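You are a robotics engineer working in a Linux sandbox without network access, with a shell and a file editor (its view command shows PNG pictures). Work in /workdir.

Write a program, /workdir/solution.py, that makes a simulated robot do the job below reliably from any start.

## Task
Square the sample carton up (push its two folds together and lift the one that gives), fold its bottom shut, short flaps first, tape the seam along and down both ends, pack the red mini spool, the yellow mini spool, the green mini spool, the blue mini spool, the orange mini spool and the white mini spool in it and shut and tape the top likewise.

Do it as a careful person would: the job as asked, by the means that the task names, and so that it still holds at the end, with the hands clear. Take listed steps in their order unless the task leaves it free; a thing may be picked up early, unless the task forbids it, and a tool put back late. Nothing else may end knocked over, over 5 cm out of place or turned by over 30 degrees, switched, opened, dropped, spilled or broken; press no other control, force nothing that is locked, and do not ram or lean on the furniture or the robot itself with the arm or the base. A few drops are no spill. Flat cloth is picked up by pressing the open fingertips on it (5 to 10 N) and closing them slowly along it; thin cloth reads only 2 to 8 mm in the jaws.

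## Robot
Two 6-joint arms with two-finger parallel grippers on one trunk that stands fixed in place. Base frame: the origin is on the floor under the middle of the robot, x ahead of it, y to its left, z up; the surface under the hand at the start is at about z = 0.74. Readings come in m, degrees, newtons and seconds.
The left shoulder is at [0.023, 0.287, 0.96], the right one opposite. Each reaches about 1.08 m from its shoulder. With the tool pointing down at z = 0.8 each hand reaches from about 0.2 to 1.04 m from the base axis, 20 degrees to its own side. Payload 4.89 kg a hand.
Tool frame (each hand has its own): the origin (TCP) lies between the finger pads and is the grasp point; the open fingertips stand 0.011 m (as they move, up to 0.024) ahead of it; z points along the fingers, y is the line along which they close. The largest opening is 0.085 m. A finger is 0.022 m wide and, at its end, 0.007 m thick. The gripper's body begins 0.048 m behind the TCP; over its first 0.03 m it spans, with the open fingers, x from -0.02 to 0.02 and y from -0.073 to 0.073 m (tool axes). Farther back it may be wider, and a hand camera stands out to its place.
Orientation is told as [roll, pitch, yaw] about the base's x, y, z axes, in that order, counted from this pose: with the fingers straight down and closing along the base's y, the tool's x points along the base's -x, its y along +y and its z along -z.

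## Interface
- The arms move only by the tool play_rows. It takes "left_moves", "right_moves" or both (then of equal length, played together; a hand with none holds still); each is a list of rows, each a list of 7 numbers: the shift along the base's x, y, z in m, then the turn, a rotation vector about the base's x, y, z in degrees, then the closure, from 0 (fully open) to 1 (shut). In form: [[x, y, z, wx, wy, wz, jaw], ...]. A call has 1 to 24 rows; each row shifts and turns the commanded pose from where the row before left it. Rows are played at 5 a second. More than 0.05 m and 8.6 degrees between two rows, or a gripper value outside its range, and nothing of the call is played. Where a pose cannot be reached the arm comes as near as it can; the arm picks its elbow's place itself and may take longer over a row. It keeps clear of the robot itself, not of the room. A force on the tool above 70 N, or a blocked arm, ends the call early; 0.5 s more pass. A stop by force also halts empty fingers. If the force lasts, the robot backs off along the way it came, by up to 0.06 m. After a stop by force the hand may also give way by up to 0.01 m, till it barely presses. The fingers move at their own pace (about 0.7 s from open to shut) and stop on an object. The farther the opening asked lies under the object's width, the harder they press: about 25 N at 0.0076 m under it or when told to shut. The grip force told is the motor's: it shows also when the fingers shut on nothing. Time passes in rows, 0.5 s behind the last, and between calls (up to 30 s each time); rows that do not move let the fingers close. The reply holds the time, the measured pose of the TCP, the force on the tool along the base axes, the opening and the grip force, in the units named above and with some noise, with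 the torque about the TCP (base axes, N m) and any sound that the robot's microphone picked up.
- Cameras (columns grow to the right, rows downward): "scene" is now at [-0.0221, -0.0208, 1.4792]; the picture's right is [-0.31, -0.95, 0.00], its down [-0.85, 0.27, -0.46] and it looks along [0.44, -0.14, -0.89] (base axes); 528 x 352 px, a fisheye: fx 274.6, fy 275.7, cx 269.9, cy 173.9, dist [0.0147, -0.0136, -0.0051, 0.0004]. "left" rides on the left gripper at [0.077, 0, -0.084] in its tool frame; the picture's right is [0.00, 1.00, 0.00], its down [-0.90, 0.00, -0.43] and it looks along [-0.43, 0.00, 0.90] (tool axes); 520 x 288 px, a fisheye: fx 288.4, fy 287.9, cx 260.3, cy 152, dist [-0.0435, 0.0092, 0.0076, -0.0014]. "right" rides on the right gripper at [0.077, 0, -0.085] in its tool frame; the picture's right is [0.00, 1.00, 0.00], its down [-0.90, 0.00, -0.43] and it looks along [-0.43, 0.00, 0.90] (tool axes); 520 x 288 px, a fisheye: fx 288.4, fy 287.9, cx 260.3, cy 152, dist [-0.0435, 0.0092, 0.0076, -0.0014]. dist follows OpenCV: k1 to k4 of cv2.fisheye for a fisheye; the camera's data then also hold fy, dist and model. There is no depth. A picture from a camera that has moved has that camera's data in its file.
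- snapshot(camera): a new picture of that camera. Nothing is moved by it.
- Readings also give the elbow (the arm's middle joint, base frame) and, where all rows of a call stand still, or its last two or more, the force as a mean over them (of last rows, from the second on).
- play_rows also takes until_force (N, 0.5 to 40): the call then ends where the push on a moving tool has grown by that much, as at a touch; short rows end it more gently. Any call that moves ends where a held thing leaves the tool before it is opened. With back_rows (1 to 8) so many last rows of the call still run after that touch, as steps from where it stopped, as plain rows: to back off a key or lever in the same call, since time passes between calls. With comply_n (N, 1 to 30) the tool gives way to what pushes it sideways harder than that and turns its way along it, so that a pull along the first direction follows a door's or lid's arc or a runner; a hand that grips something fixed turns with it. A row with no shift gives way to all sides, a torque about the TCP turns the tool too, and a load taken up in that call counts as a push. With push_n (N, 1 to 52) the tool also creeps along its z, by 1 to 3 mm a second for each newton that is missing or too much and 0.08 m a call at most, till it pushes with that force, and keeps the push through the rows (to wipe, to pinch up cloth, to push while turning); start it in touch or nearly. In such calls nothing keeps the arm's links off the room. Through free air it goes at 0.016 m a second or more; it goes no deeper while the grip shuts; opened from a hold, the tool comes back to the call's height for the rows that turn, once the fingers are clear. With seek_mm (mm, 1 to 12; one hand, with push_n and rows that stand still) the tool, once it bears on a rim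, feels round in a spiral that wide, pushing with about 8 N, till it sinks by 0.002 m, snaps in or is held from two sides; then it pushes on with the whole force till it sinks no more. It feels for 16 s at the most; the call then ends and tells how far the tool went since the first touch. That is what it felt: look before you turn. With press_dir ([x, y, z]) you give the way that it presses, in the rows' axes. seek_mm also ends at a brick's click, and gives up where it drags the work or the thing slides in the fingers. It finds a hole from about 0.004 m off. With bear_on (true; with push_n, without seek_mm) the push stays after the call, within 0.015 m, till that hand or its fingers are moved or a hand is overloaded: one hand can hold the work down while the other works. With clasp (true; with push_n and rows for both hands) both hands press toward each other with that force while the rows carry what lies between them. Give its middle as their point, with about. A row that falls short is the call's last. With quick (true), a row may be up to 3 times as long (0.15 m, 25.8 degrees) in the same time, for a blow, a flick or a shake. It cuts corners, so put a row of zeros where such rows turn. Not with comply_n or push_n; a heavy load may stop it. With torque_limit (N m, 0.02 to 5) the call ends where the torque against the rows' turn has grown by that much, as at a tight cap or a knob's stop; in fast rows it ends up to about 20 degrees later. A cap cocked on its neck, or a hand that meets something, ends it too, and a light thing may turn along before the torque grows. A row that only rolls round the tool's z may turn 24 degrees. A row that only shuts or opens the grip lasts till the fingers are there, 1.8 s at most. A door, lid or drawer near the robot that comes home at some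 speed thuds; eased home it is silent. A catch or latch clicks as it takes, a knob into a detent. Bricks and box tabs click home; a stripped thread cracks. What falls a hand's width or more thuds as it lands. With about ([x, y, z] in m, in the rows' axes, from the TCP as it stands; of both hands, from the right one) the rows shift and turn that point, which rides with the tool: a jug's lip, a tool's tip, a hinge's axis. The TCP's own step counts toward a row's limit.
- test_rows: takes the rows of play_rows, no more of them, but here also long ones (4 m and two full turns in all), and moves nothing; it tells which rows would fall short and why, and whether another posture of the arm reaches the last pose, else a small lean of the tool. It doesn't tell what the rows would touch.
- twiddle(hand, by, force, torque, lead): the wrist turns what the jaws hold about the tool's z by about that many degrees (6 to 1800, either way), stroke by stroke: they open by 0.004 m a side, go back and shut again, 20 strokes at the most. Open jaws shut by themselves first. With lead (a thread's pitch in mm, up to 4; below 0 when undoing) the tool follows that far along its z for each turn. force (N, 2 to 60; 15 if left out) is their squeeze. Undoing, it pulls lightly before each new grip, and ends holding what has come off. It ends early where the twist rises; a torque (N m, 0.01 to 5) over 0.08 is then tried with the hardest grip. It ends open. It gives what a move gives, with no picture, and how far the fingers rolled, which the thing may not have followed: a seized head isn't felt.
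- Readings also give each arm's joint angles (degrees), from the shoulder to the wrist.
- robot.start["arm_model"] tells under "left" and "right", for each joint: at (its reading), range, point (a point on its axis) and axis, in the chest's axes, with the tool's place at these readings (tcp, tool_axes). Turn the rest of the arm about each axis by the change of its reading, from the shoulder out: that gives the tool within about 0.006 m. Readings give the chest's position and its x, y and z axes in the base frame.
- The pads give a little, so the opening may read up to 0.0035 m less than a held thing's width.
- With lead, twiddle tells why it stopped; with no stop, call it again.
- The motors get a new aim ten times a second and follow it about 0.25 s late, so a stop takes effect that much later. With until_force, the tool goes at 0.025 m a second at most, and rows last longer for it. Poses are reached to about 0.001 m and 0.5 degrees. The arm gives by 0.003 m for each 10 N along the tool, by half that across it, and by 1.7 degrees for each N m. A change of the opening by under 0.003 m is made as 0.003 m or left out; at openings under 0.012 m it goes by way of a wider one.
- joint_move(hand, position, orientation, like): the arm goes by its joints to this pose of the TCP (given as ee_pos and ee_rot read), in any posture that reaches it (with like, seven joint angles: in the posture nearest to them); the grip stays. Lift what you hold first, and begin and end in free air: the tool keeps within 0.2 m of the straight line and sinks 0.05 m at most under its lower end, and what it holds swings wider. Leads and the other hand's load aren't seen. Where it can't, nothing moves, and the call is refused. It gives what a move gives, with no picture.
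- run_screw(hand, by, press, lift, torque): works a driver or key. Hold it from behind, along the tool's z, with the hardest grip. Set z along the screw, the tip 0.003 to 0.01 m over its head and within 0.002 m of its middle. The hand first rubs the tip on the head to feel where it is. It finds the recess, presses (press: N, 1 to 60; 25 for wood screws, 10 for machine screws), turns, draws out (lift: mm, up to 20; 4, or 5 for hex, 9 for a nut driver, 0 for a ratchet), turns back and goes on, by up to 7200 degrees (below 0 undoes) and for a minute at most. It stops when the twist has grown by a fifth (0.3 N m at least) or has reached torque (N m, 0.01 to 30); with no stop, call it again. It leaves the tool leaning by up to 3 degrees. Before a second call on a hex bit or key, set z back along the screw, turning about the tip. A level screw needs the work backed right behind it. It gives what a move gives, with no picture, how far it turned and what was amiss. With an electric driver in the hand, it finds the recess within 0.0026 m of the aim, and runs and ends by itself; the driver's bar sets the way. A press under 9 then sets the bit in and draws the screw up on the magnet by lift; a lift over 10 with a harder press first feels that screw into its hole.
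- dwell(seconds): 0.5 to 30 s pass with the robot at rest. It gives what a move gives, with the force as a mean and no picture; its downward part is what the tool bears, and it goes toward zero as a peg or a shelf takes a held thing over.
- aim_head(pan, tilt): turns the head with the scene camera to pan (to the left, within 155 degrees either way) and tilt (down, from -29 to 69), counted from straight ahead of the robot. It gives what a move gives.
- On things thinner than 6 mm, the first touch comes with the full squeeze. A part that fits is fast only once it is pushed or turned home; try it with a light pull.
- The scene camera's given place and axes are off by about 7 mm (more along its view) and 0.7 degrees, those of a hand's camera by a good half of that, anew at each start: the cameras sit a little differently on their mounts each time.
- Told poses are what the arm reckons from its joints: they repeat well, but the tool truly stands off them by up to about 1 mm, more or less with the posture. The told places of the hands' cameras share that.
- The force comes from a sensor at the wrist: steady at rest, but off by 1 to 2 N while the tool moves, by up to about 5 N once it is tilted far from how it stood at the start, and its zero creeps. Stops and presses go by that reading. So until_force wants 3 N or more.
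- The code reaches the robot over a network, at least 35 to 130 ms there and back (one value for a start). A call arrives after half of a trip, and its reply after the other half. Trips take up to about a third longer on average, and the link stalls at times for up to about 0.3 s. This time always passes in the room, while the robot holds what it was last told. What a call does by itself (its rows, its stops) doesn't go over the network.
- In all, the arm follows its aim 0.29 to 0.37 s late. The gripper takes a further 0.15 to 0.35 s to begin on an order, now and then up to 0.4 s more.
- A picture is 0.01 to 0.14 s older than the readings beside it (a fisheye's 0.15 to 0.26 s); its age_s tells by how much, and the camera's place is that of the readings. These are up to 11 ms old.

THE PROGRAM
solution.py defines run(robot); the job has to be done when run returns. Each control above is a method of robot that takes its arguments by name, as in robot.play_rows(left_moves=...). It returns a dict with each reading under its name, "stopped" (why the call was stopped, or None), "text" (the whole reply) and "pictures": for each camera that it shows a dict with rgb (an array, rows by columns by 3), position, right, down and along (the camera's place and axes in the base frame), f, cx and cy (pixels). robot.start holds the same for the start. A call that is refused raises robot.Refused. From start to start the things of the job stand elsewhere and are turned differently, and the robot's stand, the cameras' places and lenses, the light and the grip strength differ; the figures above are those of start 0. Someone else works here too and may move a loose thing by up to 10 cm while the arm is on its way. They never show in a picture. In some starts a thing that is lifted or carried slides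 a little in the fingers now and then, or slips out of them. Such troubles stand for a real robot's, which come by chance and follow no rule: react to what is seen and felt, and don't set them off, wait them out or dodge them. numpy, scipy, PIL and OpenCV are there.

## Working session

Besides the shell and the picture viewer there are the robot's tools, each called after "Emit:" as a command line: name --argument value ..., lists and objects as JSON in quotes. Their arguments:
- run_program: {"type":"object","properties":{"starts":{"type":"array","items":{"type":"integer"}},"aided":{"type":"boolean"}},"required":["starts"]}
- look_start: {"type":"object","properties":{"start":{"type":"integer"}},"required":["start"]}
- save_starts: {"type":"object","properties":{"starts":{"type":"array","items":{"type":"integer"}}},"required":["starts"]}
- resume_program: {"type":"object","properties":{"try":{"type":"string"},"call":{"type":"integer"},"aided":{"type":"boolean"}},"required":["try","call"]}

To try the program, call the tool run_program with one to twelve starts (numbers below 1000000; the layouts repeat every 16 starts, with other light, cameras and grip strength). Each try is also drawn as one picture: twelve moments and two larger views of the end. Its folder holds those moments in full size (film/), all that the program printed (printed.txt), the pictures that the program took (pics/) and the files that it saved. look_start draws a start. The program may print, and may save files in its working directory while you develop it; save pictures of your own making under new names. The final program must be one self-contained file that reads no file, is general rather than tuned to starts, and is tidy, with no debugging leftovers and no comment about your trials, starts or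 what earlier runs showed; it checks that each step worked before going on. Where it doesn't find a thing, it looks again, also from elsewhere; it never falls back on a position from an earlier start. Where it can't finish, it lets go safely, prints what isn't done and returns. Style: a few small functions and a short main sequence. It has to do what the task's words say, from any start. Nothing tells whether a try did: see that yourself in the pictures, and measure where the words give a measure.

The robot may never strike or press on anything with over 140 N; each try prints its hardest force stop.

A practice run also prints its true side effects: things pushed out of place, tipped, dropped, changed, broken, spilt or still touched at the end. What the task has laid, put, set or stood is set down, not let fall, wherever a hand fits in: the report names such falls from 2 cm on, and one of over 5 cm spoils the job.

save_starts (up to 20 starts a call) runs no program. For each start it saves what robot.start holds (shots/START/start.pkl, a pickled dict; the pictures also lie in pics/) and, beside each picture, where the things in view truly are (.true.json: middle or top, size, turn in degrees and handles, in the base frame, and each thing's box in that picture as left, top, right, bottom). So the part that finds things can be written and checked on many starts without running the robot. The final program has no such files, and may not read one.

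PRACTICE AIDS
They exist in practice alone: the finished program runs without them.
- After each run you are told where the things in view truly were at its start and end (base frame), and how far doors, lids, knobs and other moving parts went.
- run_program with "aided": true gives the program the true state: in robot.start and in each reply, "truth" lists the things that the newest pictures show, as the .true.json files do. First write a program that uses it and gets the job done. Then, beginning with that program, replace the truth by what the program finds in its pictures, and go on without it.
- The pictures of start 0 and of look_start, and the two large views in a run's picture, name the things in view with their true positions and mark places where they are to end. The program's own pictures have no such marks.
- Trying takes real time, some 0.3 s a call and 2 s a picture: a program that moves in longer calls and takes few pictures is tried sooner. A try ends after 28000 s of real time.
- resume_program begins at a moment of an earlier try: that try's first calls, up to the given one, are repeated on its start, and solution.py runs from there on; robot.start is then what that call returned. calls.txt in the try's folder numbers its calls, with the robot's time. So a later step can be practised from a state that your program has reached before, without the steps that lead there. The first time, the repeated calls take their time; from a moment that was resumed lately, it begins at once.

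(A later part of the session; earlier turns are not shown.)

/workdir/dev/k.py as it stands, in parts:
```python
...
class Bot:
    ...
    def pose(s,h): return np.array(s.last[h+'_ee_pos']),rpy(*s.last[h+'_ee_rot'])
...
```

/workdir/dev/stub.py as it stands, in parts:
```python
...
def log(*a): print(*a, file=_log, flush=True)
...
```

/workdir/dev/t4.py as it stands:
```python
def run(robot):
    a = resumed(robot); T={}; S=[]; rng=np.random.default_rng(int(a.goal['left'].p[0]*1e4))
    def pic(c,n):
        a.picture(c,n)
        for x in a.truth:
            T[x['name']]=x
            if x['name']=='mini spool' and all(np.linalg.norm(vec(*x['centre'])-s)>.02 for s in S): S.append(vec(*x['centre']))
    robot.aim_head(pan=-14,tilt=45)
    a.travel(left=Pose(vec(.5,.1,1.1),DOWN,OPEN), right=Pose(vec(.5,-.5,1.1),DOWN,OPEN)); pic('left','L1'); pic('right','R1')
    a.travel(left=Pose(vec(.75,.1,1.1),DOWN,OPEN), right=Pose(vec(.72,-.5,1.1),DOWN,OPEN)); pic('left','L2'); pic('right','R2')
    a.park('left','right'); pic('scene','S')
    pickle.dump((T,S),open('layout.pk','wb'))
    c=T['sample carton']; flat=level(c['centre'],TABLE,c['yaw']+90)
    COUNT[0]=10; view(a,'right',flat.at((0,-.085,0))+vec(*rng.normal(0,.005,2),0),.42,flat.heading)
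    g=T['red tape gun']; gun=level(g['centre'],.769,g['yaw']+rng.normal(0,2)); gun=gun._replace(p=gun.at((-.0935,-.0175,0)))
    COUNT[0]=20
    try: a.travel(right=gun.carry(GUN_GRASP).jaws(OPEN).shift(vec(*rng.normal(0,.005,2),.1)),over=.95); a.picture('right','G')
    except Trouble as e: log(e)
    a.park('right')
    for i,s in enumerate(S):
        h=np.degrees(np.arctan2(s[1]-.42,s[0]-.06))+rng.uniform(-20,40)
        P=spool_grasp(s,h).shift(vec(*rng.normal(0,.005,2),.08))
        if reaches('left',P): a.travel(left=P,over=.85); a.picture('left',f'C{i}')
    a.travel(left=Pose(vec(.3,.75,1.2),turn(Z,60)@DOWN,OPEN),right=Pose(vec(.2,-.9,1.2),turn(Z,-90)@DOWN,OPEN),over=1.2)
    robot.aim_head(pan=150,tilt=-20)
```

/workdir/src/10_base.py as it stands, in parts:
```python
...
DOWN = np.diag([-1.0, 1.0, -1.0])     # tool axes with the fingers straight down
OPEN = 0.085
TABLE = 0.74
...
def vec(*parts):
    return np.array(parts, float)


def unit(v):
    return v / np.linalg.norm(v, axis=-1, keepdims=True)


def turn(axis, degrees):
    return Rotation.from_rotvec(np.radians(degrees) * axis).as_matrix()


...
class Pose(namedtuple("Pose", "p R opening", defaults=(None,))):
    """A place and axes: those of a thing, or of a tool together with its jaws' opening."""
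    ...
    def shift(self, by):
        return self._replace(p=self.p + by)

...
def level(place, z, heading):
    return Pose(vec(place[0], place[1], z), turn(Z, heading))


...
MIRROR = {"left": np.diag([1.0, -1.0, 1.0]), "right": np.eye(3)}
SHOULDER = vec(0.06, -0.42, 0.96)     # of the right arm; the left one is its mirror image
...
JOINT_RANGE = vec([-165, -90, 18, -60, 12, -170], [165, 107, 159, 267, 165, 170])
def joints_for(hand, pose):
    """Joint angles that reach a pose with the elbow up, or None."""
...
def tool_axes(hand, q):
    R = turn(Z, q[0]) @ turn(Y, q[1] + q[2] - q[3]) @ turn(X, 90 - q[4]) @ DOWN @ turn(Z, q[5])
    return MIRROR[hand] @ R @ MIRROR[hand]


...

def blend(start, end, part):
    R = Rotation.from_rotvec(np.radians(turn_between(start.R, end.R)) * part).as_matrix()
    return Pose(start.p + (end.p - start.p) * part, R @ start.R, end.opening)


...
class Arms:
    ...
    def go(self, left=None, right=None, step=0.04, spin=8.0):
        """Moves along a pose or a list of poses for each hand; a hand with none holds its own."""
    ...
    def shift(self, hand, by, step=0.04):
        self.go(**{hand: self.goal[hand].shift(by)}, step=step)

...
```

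Emit:
run_program --starts '[16,17,18,19]' --aided true

```text
start 16: the program crashed; ended at 41 s after 25 calls; force stops 0; side effects: none; picture: runs/039_start16/film.png
truly, at the start (base frame, m): sample carton middle [0.863, -0.312, 0.742], turned -100.0 degrees; mini spool middle [0.769, -0.093, 0.759], turned -125.0 degrees; sample carton inside top [0.819, -0.303, 0.828], turned -100.0 degrees; mini spool middle [0.676, 0.071, 0.759], turned 151.0 degrees; mini spool middle [1.0, 0.088, 0.759], turned -178.0 degrees; mini spool middle [0.793, 0.063, 0.759], turned 104.0 degrees; mini spool middle [0.881, -0.009, 0.759], turned 104.0 degrees; mini spool middle [1.02, -0.011, 0.759], turned 110.0 degrees
truly, at the end (base frame, m): sample carton middle [0.863, -0.312, 0.742], turned -100.0 degrees; mini spool middle [0.769, -0.093, 0.759], turned -125.0 degrees; sample carton inside top [0.819, -0.303, 0.828], turned -100.0 degrees; mini spool middle [0.676, 0.071, 0.759], turned 151.0 degrees; mini spool middle [1.0, 0.088, 0.759], turned -178.0 degrees; mini spool middle [0.793, 0.063, 0.759], turned 104.0 degrees; mini spool middle [0.881, -0.009, 0.759], turned 104.0 degrees; mini spool middle [1.02, -0.011, 0.759], turned 110.0 degrees; carton leaflet middle [1.19, -0.087, 0.873], turned -85.0 degrees; sample carton left wall middle [0.87, -0.277, 0.749], turned to 2.0 degrees (shut 90.0, open 0.0); sample carton left bottom flap middle [0.781, -0.261, 0.749], turned to 0.0 degrees (shut 90.0, open 0.0); sample carton left top flap middle [0.958, -0.293, 0.749], turned to 0.0 degrees (shut 90.0, open 0.0); sample carton front bottom flap middle [0.771, -0.295, 0.742], turned to 0.0 degrees (shut 90.0, open 0.0)
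truly, parts that move: sample carton back bottom flap turns from 90 (shut) to 0 (open) degrees: 0 at the start, 0 to 0 on the way, 0 at the end; sample carton right bottom flap turns from 90 (shut) to 0 (open) degrees: -0 at the start, -0 to -0 on the way, -0 at the end; sample carton back wall turns from 90 (shut) to 0 (open) degrees: 178 at the start, 178 to 178 on the way, 178 at the end; sample carton back top flap turns from 90 (shut) to 0 (open) degrees: 0 at the start, 0 to 0 on the way, 0 at the end; sample carton front bottom flap turns from 90 (shut) to 0 (open) degrees: 0 at the start, 0 to 0 on the way, 0 at the end; sample carton left bottom flap turns from 90 (shut) to 0 (open) degrees: 0 at the start, 0 to 0 on the way, 0 at the end; sample carton left wall turns from 90 (shut) to 0 (open) degrees: 2 at the start, 2 to 2 on the way, 2 at the end; sample carton front top flap turns from 90 (shut) to 0 (open) degrees: 0 at the start, 0 to 0 on the way, 0 at the end
Traceback (most recent call last):
  File "solution.py", line 589, in run
    a.travel(left=Pose(vec(.3,.75,1.2),turn(Z,60)@DOWN,OPEN),right=Pose(vec(.2,-.9,1.2),turn(Z,-90)@DOWN,OPEN),over=1.2)
    ~~~~~~~~^^^^^^^^^^^^^^^^^^^^^^^^^^^^^^^^^^^^^^^^^^^^^^^^^^^^^^^^^^^^^^^^^^^^^^^^^^^^^^^^^^^^^^^^^^^^^^^^^^^^^^^^^^^^
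  File "solution.py", line 244, in travel
    self.go(**{hand: [a] + [Pose(a.p + (b.p - a.p) * t, tool_axes(hand, first + (last - first) * t),
    ~~~~~~~^^^^^^^^^^^^^^^^^^^^^^^^^^^^^^^^^^^^^^^^^^^^^^^^^^^^^^^^^^^^^^^^^^^^^^^^^^^^^^^^^^^^^^^^^
  File "solution.py", line 522, in go
    try: _go(s, left, right, **k)
         ~~~^^^^^^^^^^^^^^^^^^^^^
  File "solution.py", line 195, in go
    rows = rows[self.play(rows[:24]):]
                ~~~~~~~~~^^^^^^^^^^^
  File "solution.py", line 215, in play
    raise Trouble(why)
<run_path>.Trouble: left hand out of reach, approached as far as the arm can: row 6 (row 6: joint 3 at its end (1 is at the shoulder); short by 0.03 m and 0.0 degrees)

start 17: the program ran to its end; ended at 54 s after 31 calls; force stops 0; side effects: none; picture: runs/039_start17/film.png
truly, at the start (base frame, m): sample carton middle [0.771, -0.141, 0.742], turned -80.0 degrees; mini spool middle [0.918, 0.221, 0.759], turned 174.0 degrees; sample carton inside top [0.727, -0.149, 0.828], turned -80.0 degrees; mini spool middle [0.921, 0.087, 0.759], turned -79.0 degrees; mini spool middle [0.827, 0.043, 0.759], turned -96.0 degrees; mini spool middle [0.832, 0.123, 0.759], turned 74.0 degrees; mini spool middle [0.712, 0.044, 0.759], turned 175.0 degrees; mini spool middle [0.801, 0.268, 0.759], turned -12.0 degrees; sample carton back bottom flap middle [0.708, -0.324, 0.752], turned to 0.0 degrees (shut 90.0, open 0.0); sample carton front bottom flap middle [0.679, -0.157, 0.742], turned to 0.0 degrees (shut 90.0, open 0.0); sample carton left bottom flap middle [0.677, -0.122, 0.749], turned to 0.0 degrees (shut 90.0, open 0.0); sample carton back wall middle [0.801, -0.308, 0.752], turned to 178.0 degrees (shut 90.0, open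 0.0); sample carton left wall middle [0.765, -0.106, 0.749], turned to 2.0 degrees (shut 90.0, open 0.0); sample carton back top flap middle [0.893, -0.292, 0.752], turned to 0.0 degrees (shut 90.0, open 0.0); sample carton front top flap middle [0.864, -0.125, 0.742], turned to 0.0 degrees (shut 90.0, open 0.0); sample carton left top flap middle [0.854, -0.091, 0.749], turned to 0.0 degrees (shut 90.0, open 0.0)
truly, at the end (base frame, m): sample carton middle [0.771, -0.141, 0.742], turned -80.0 degrees; mini spool middle [0.918, 0.221, 0.759], turned 174.0 degrees; mini spool middle [0.921, 0.087, 0.759], turned -79.0 degrees; mini spool middle [0.827, 0.043, 0.759], turned -96.0 degrees; mini spool middle [0.832, 0.123, 0.759], turned 74.0 degrees; mini spool middle [0.712, 0.044, 0.759], turned 175.0 degrees; mini spool middle [0.801, 0.268, 0.759], turned -12.0 degrees
truly, parts that move: sample carton back bottom flap turns from 90 (shut) to 0 (open) degrees: 0 at the start, 0 to 0 on the way, 0 at the end; sample carton front bottom flap turns from 90 (shut) to 0 (open) degrees: 0 at the start, 0 to 0 on the way, 0 at the end; sample carton left bottom flap turns from 90 (shut) to 0 (open) degrees: 0 at the start, 0 to 0 on the way, 0 at the end; sample carton back wall turns from 90 (shut) to 0 (open) degrees: 178 at the start, 178 to 178 on the way, 178 at the end; sample carton left wall turns from 90 (shut) to 0 (open) degrees: 2 at the start, 2 to 2 on the way, 2 at the end; sample carton back top flap turns from 90 (shut) to 0 (open) degrees: 0 at the start, 0 to 0 on the way, 0 at the end; sample carton front top flap turns from 90 (shut) to 0 (open) degrees: 0 at the start, 0 to 0 on the way, 0 at the end; sample carton left top flap turns from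 90 (shut) to 0 (open) degrees: 0 at the start, 0 to 0 on the way, 0 at the end

start 18: the program crashed; ended at 10 s after 9 calls; force stops 0; side effects: none; picture: runs/039_start18/film.png
truly, at the start (base frame, m): sample carton middle [0.85, -0.192, 0.742], turned -121.0 degrees; mini spool middle [0.749, 0.171, 0.759], turned 51.0 degrees; sample carton inside top [0.812, -0.169, 0.828], turned -121.0 degrees; mini spool middle [0.658, 0.078, 0.759], turned -39.0 degrees; mini spool middle [0.808, 0.039, 0.759], turned 98.0 degrees; mini spool middle [0.652, -0.129, 0.759], turned 18.0 degrees; mini spool middle [0.868, 0.192, 0.759], turned -71.0 degrees; mini spool middle [0.902, 0.069, 0.759], turned 91.0 degrees; sample carton back bottom flap middle [0.682, -0.29, 0.752], turned to 0.0 degrees (shut 90.0, open 0.0); sample carton right bottom flap middle [0.667, -0.322, 0.745], turned to -0.0 degrees (shut 90.0, open 0.0); sample carton back wall middle [0.763, -0.338, 0.752], turned to 178.0 degrees (shut 90.0, open 0.0); sample carton front bottom flap middle [0.769, -0.144, 0.742], turned to 0.0 degrees (shut 90.0, open 0.0); sample carton left bottom flap middle [0.791, -0.116, 0.749], turned to 0.0 degrees (shut 90.0, open 0.0); sample carton left wall middle [0.868, -0.162, 0.749], turned to 2.0 degrees (shut 90.0, open 0.0)
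truly, at the end (base frame, m): mini spool middle [0.749, 0.171, 0.759], turned 51.0 degrees; sample carton inside top [0.812, -0.169, 0.828], turned -121.0 degrees; mini spool middle [0.658, 0.078, 0.759], turned -39.0 degrees; mini spool middle [0.808, 0.039, 0.759], turned 98.0 degrees; mini spool middle [0.652, -0.129, 0.759], turned 18.0 degrees; mini spool middle [0.868, 0.192, 0.759], turned -71.0 degrees; mini spool middle [0.902, 0.069, 0.759], turned 91.0 degrees; sample carton back bottom flap middle [0.682, -0.29, 0.752], turned to 0.0 degrees (shut 90.0, open 0.0); sample carton back wall middle [0.763, -0.338, 0.752], turned to 178.0 degrees (shut 90.0, open 0.0)
truly, parts that move: sample carton back bottom flap turns from 90 (shut) to 0 (open) degrees: 0 at the start, 0 to 0 on the way, 0 at the end; sample carton right bottom flap turns from 90 (shut) to 0 (open) degrees: -0 at the start, -0 to -0 on the way, -0 at the end; sample carton back wall turns from 90 (shut) to 0 (open) degrees: 178 at the start, 178 to 178 on the way, 178 at the end; sample carton front bottom flap turns from 90 (shut) to 0 (open) degrees: 0 at the start, 0 to 0 on the way, 0 at the end; sample carton left bottom flap turns from 90 (shut) to 0 (open) degrees: 0 at the start, 0 to 0 on the way, 0 at the end; sample carton left wall turns from 90 (shut) to 0 (open) degrees: 2 at the start, 2 to 2 on the way, 2 at the end; sample carton back top flap turns from 90 (shut) to 0 (open) degrees: 0 at the start, 0 to 0 on the way, 0 at the end
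Traceback (most recent call last):
  File "solution.py", line 578, in run
    c=T['sample carton']; flat=level(c['centre'],TABLE,c['yaw']+90)
      ~^^^^^^^^^^^^^^^^^
KeyError: 'sample carton'

start 19: the program crashed; ended at 48 s after 29 calls; force stops 0; side effects: none; picture: runs/039_start19/film.png
truly, at the start (base frame, m): sample carton middle [0.661, -0.163, 0.742], turned -89.0 degrees; mini spool middle [0.559, 0.085, 0.759], turned 96.0 degrees; sample carton inside top [0.616, -0.163, 0.828], turned -89.0 degrees; mini spool middle [0.566, 0.24, 0.759], turned -167.0 degrees; mini spool middle [0.657, 0.06, 0.759], turned -83.0 degrees; mini spool middle [0.761, 0.228, 0.759], turned -79.0 degrees; mini spool middle [0.791, -0.001, 0.759], turned 161.0 degrees; mini spool middle [0.884, 0.065, 0.759], turned 129.0 degrees; sample carton back bottom flap middle [0.57, -0.334, 0.752], turned to 0.0 degrees (shut 90.0, open 0.0); sample carton front bottom flap middle [0.567, -0.164, 0.742], turned to 0.0 degrees (shut 90.0, open 0.0); sample carton left bottom flap middle [0.57, -0.129, 0.749], turned to 0.0 degrees (shut 90.0, open 0.0); sample carton back wall middle [0.664, -0.332, 0.752], turned to 178.0 degrees (shut 90.0, open 0.0); sample carton left wall middle [0.66, -0.127, 0.749], turned to 2.0 degrees (shut 90.0, open 0.0); sample carton back top flap middle [0.758, -0.331, 0.752], turned to 0.0 degrees (shut 90.0, open 0.0); sample carton front top flap middle [0.755, -0.161, 0.742], turned to 0.0 degrees (shut 90.0, open 0.0); sample carton left top flap middle [0.75, -0.126, 0.749], turned to 0.0 degrees (shut 90.0, open 0.0)
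truly, at the end (base frame, m): sample carton middle [0.661, -0.163, 0.742], turned -89.0 degrees; mini spool middle [0.559, 0.085, 0.759], turned 96.0 degrees; sample carton inside top [0.616, -0.163, 0.828], turned -89.0 degrees; mini spool middle [0.566, 0.24, 0.759], turned -167.0 degrees; mini spool middle [0.657, 0.06, 0.759], turned -83.0 degrees; mini spool middle [0.761, 0.228, 0.759], turned -79.0 degrees; mini spool middle [0.791, -0.001, 0.759], turned 161.0 degrees; mini spool middle [0.884, 0.065, 0.759], turned 129.0 degrees; carton leaflet middle [1.062, 0.095, 0.873], turned -89.0 degrees; sample carton left top flap middle [0.75, -0.126, 0.749], turned to 0.0 degrees (shut 90.0, open 0.0)
truly, parts that move: sample carton back bottom flap turns from 90 (shut) to 0 (open) degrees: 0 at the start, 0 to 0 on the way, 0 at the end; sample carton front bottom flap turns from 90 (shut) to 0 (open) degrees: 0 at the start, 0 to 0 on the way, 0 at the end; sample carton left bottom flap turns from 90 (shut) to 0 (open) degrees: 0 at the start, 0 to 0 on the way, 0 at the end; sample carton back wall turns from 90 (shut) to 0 (open) degrees: 178 at the start, 178 to 178 on the way, 178 at the end; sample carton left wall turns from 90 (shut) to 0 (open) degrees: 2 at the start, 2 to 2 on the way, 2 at the end; sample carton back top flap turns from 90 (shut) to 0 (open) degrees: 0 at the start, 0 to 0 on the way, 0 at the end; sample carton front top flap turns from 90 (shut) to 0 (open) degrees: 0 at the start, 0 to 0 on the way, 0 at the end; sample carton left top flap turns from 90 (shut) to 0 (open) degrees: 0 at the start, 0 to 0 on the way, 0 at the end
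Traceback (most recent call last):
  File "solution.py", line 589, in run
    a.travel(left=Pose(vec(.3,.75,1.2),turn(Z,60)@DOWN,OPEN),right=Pose(vec(.2,-.9,1.2),turn(Z,-90)@DOWN,OPEN),over=1.2)
    ~~~~~~~~^^^^^^^^^^^^^^^^^^^^^^^^^^^^^^^^^^^^^^^^^^^^^^^^^^^^^^^^^^^^^^^^^^^^^^^^^^^^^^^^^^^^^^^^^^^^^^^^^^^^^^^^^^^^
  File "solution.py", line 244, in travel
    self.go(**{hand: [a] + [Pose(a.p + (b.p - a.p) * t, tool_axes(hand, first + (last - first) * t),
    ~~~~~~~^^^^^^^^^^^^^^^^^^^^^^^^^^^^^^^^^^^^^^^^^^^^^^^^^^^^^^^^^^^^^^^^^^^^^^^^^^^^^^^^^^^^^^^^^
  File "solution.py", line 522, in go
    try: _go(s, left, right, **k)
         ~~~^^^^^^^^^^^^^^^^^^^^^
  File "solution.py", line 195, in go
    rows = rows[self.play(rows[:24]):]
                ~~~~~~~~~^^^^^^^^^^^
  File "solution.py", line 215, in play
    raise Trouble(why)
<run_path>.Trouble: left hand out of reach, approached as far as the arm can: row 8 (row 8: joint 3 at its end (1 is at the shoulder); short by 0.04 m and 0.0 degrees)
```

```bash
cd /workdir; cat > dev/multi.py <<'E'
import sys,pickle,glob
from PIL import Image,ImageDraw
def sheet(ims,cols,sc=1,out='/workdir/pics/v.png'):
    o=[]
    for a,t in ims:
        if a.shape[0]%288==0 and a.shape[1]%520==0: a=a[::-1,::-1]
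        im=Image.fromarray(a); im=im.resize((int(im.width*sc),int(im.height*sc)),Image.LANCZOS); ImageDraw.Draw(im).text((3,3),t,fill=(255,0,255)); o.append(im)
    W=max(i.width for i in o);H=max(i.height for i in o)
    s=Image.new('RGB',(W*cols,H*((len(o)+cols-1)//cols)))
    for k,i in enumerate(o): s.paste(i,(k%cols*W,k//cols*H))
    s.save(out)
if __name__=='__main__':
    fs=sum([sorted(glob.glob(f'/workdir/runs/{g}.pkl')) for g in sys.argv[3:]],[])
    sheet([(pickle.load(open(f,'rb'))['pic']['rgb'],f[14:-4]) for f in fs],int(sys.argv[1]),float(sys.argv[2]))
E
python3 dev/multi.py 4 .8 '*start1[6-9]/L1' '*start1[6-9]/L2' '*start1[6-9]/R2' '*start1[6-9]/p011*' '*start1[6-9]/G' '*start1[6-9]/C1'
```

```text
(no output)
```

View /workdir/pics/v.png

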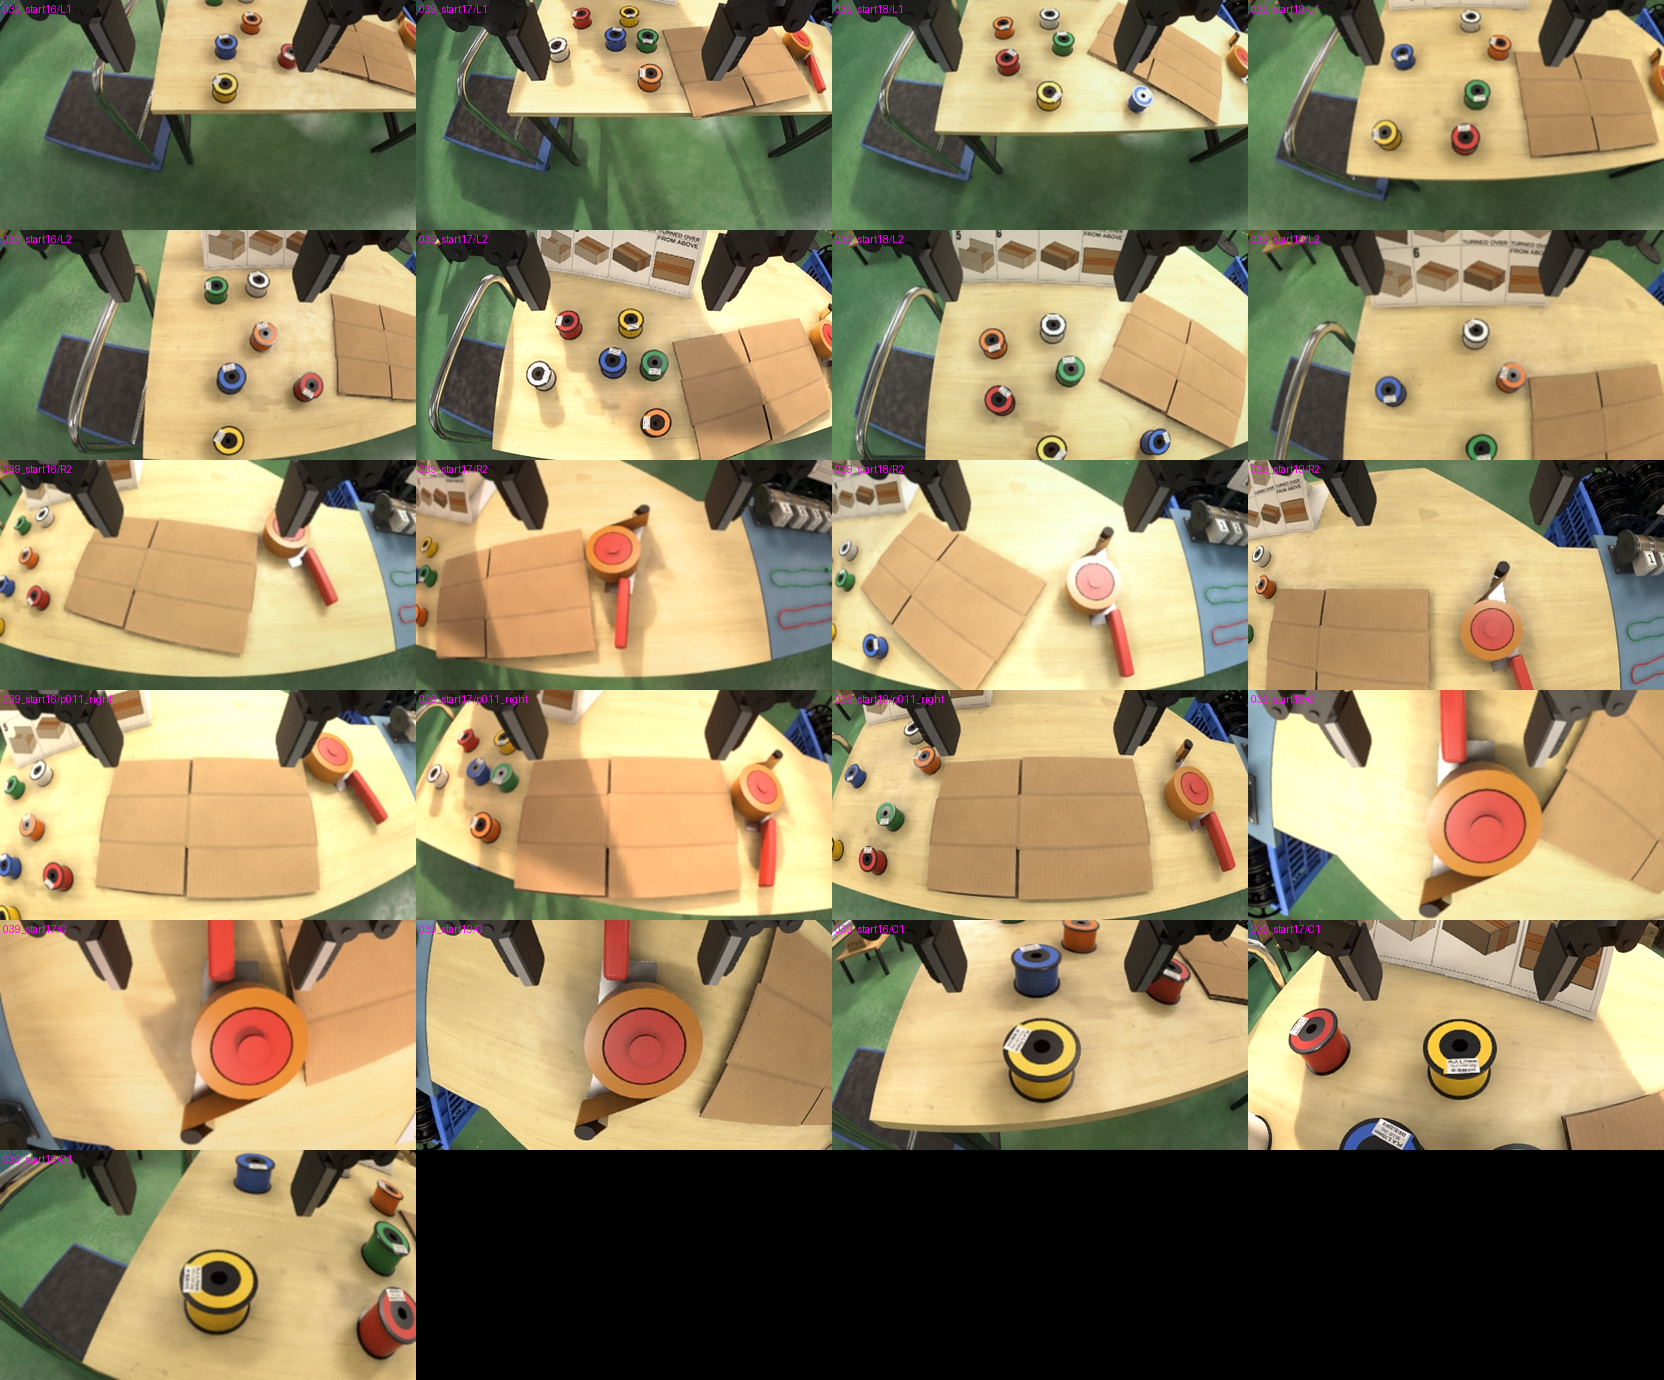

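```bash
cd /workdir
python3 - <<'E'
s=open('src/10_base.py').read()
s=s.replace('''def blend(start, end, part):''','''def within_reach(hand, pose):
    """The pose, drawn toward the shoulder as far as the arm's length asks."""
    inward = unit((MIRROR[hand] @ SHOULDER - pose.p) * vec(1, 1, 0))
    for drawn in np.arange(0, 0.3, 0.005):
        q = joints_for(hand, pose.shift(inward * drawn))
        if q is not None and q[2] > JOINT_RANGE[0, 2]:
            return pose.shift(inward * drawn)
    return pose


def blend(start, end, part):''')
s=s.replace('''        self.go(**{hand: [a] + [Pose(a.p + (b.p - a.p) * t, tool_axes(hand, first + (last - first) * t),
                                     b.opening) for t in np.arange(1, count) / count] + [b, ends[hand]]
                   for hand, (a, b, first, last) in legs.items()}, spin=8.4)
''','''        paths = {}
        for hand, (a, b, first, last) in legs.items():
            across = [Pose(a.p + (b.p - a.p) * t, tool_axes(hand, first + (last - first) * t), b.opening)
                      for t in np.arange(1, count) / count]
            paths[hand] = [within_reach(hand, pose) for pose in (a, *across, b)] + [ends[hand]]
        self.go(**paths, spin=8.4)
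''')
open('src/10_base.py','w').write(s)
s=open('dev/t4.py').read()
s=s.replace("def run(","def test(").replace("c=T['sample carton']; flat=level(c['centre'],TABLE,c['yaw']+90)","c=T['sample carton back wall']; flat=level(c['centre'],TABLE,np.degrees(np.arctan2(-c['axis'][1],-c['axis'][0]))); flat=flat.shift(flat.R[:,1]*.17)")
s=s.replace("left=Pose(vec(.3,.75,1.2),turn(Z,60)@DOWN,OPEN),right=Pose(vec(.2,-.9,1.2),turn(Z,-90)@DOWN,OPEN)","left=Pose(vec(.35,.8,1.2),turn(Z,100)@DOWN,OPEN),right=Pose(vec(.25,-.95,1.2),turn(Z,-110)@DOWN,OPEN)")
open('dev/t4.py','w').write(s)
E
cat >> dev/stub.py <<'E'
_run = globals().get('run')
def run(robot):
    import traceback
    try: test(robot)
    except Exception: log(traceback.format_exc()); print('EXC')
E
dev/build t4
```

```text
(no output)
```

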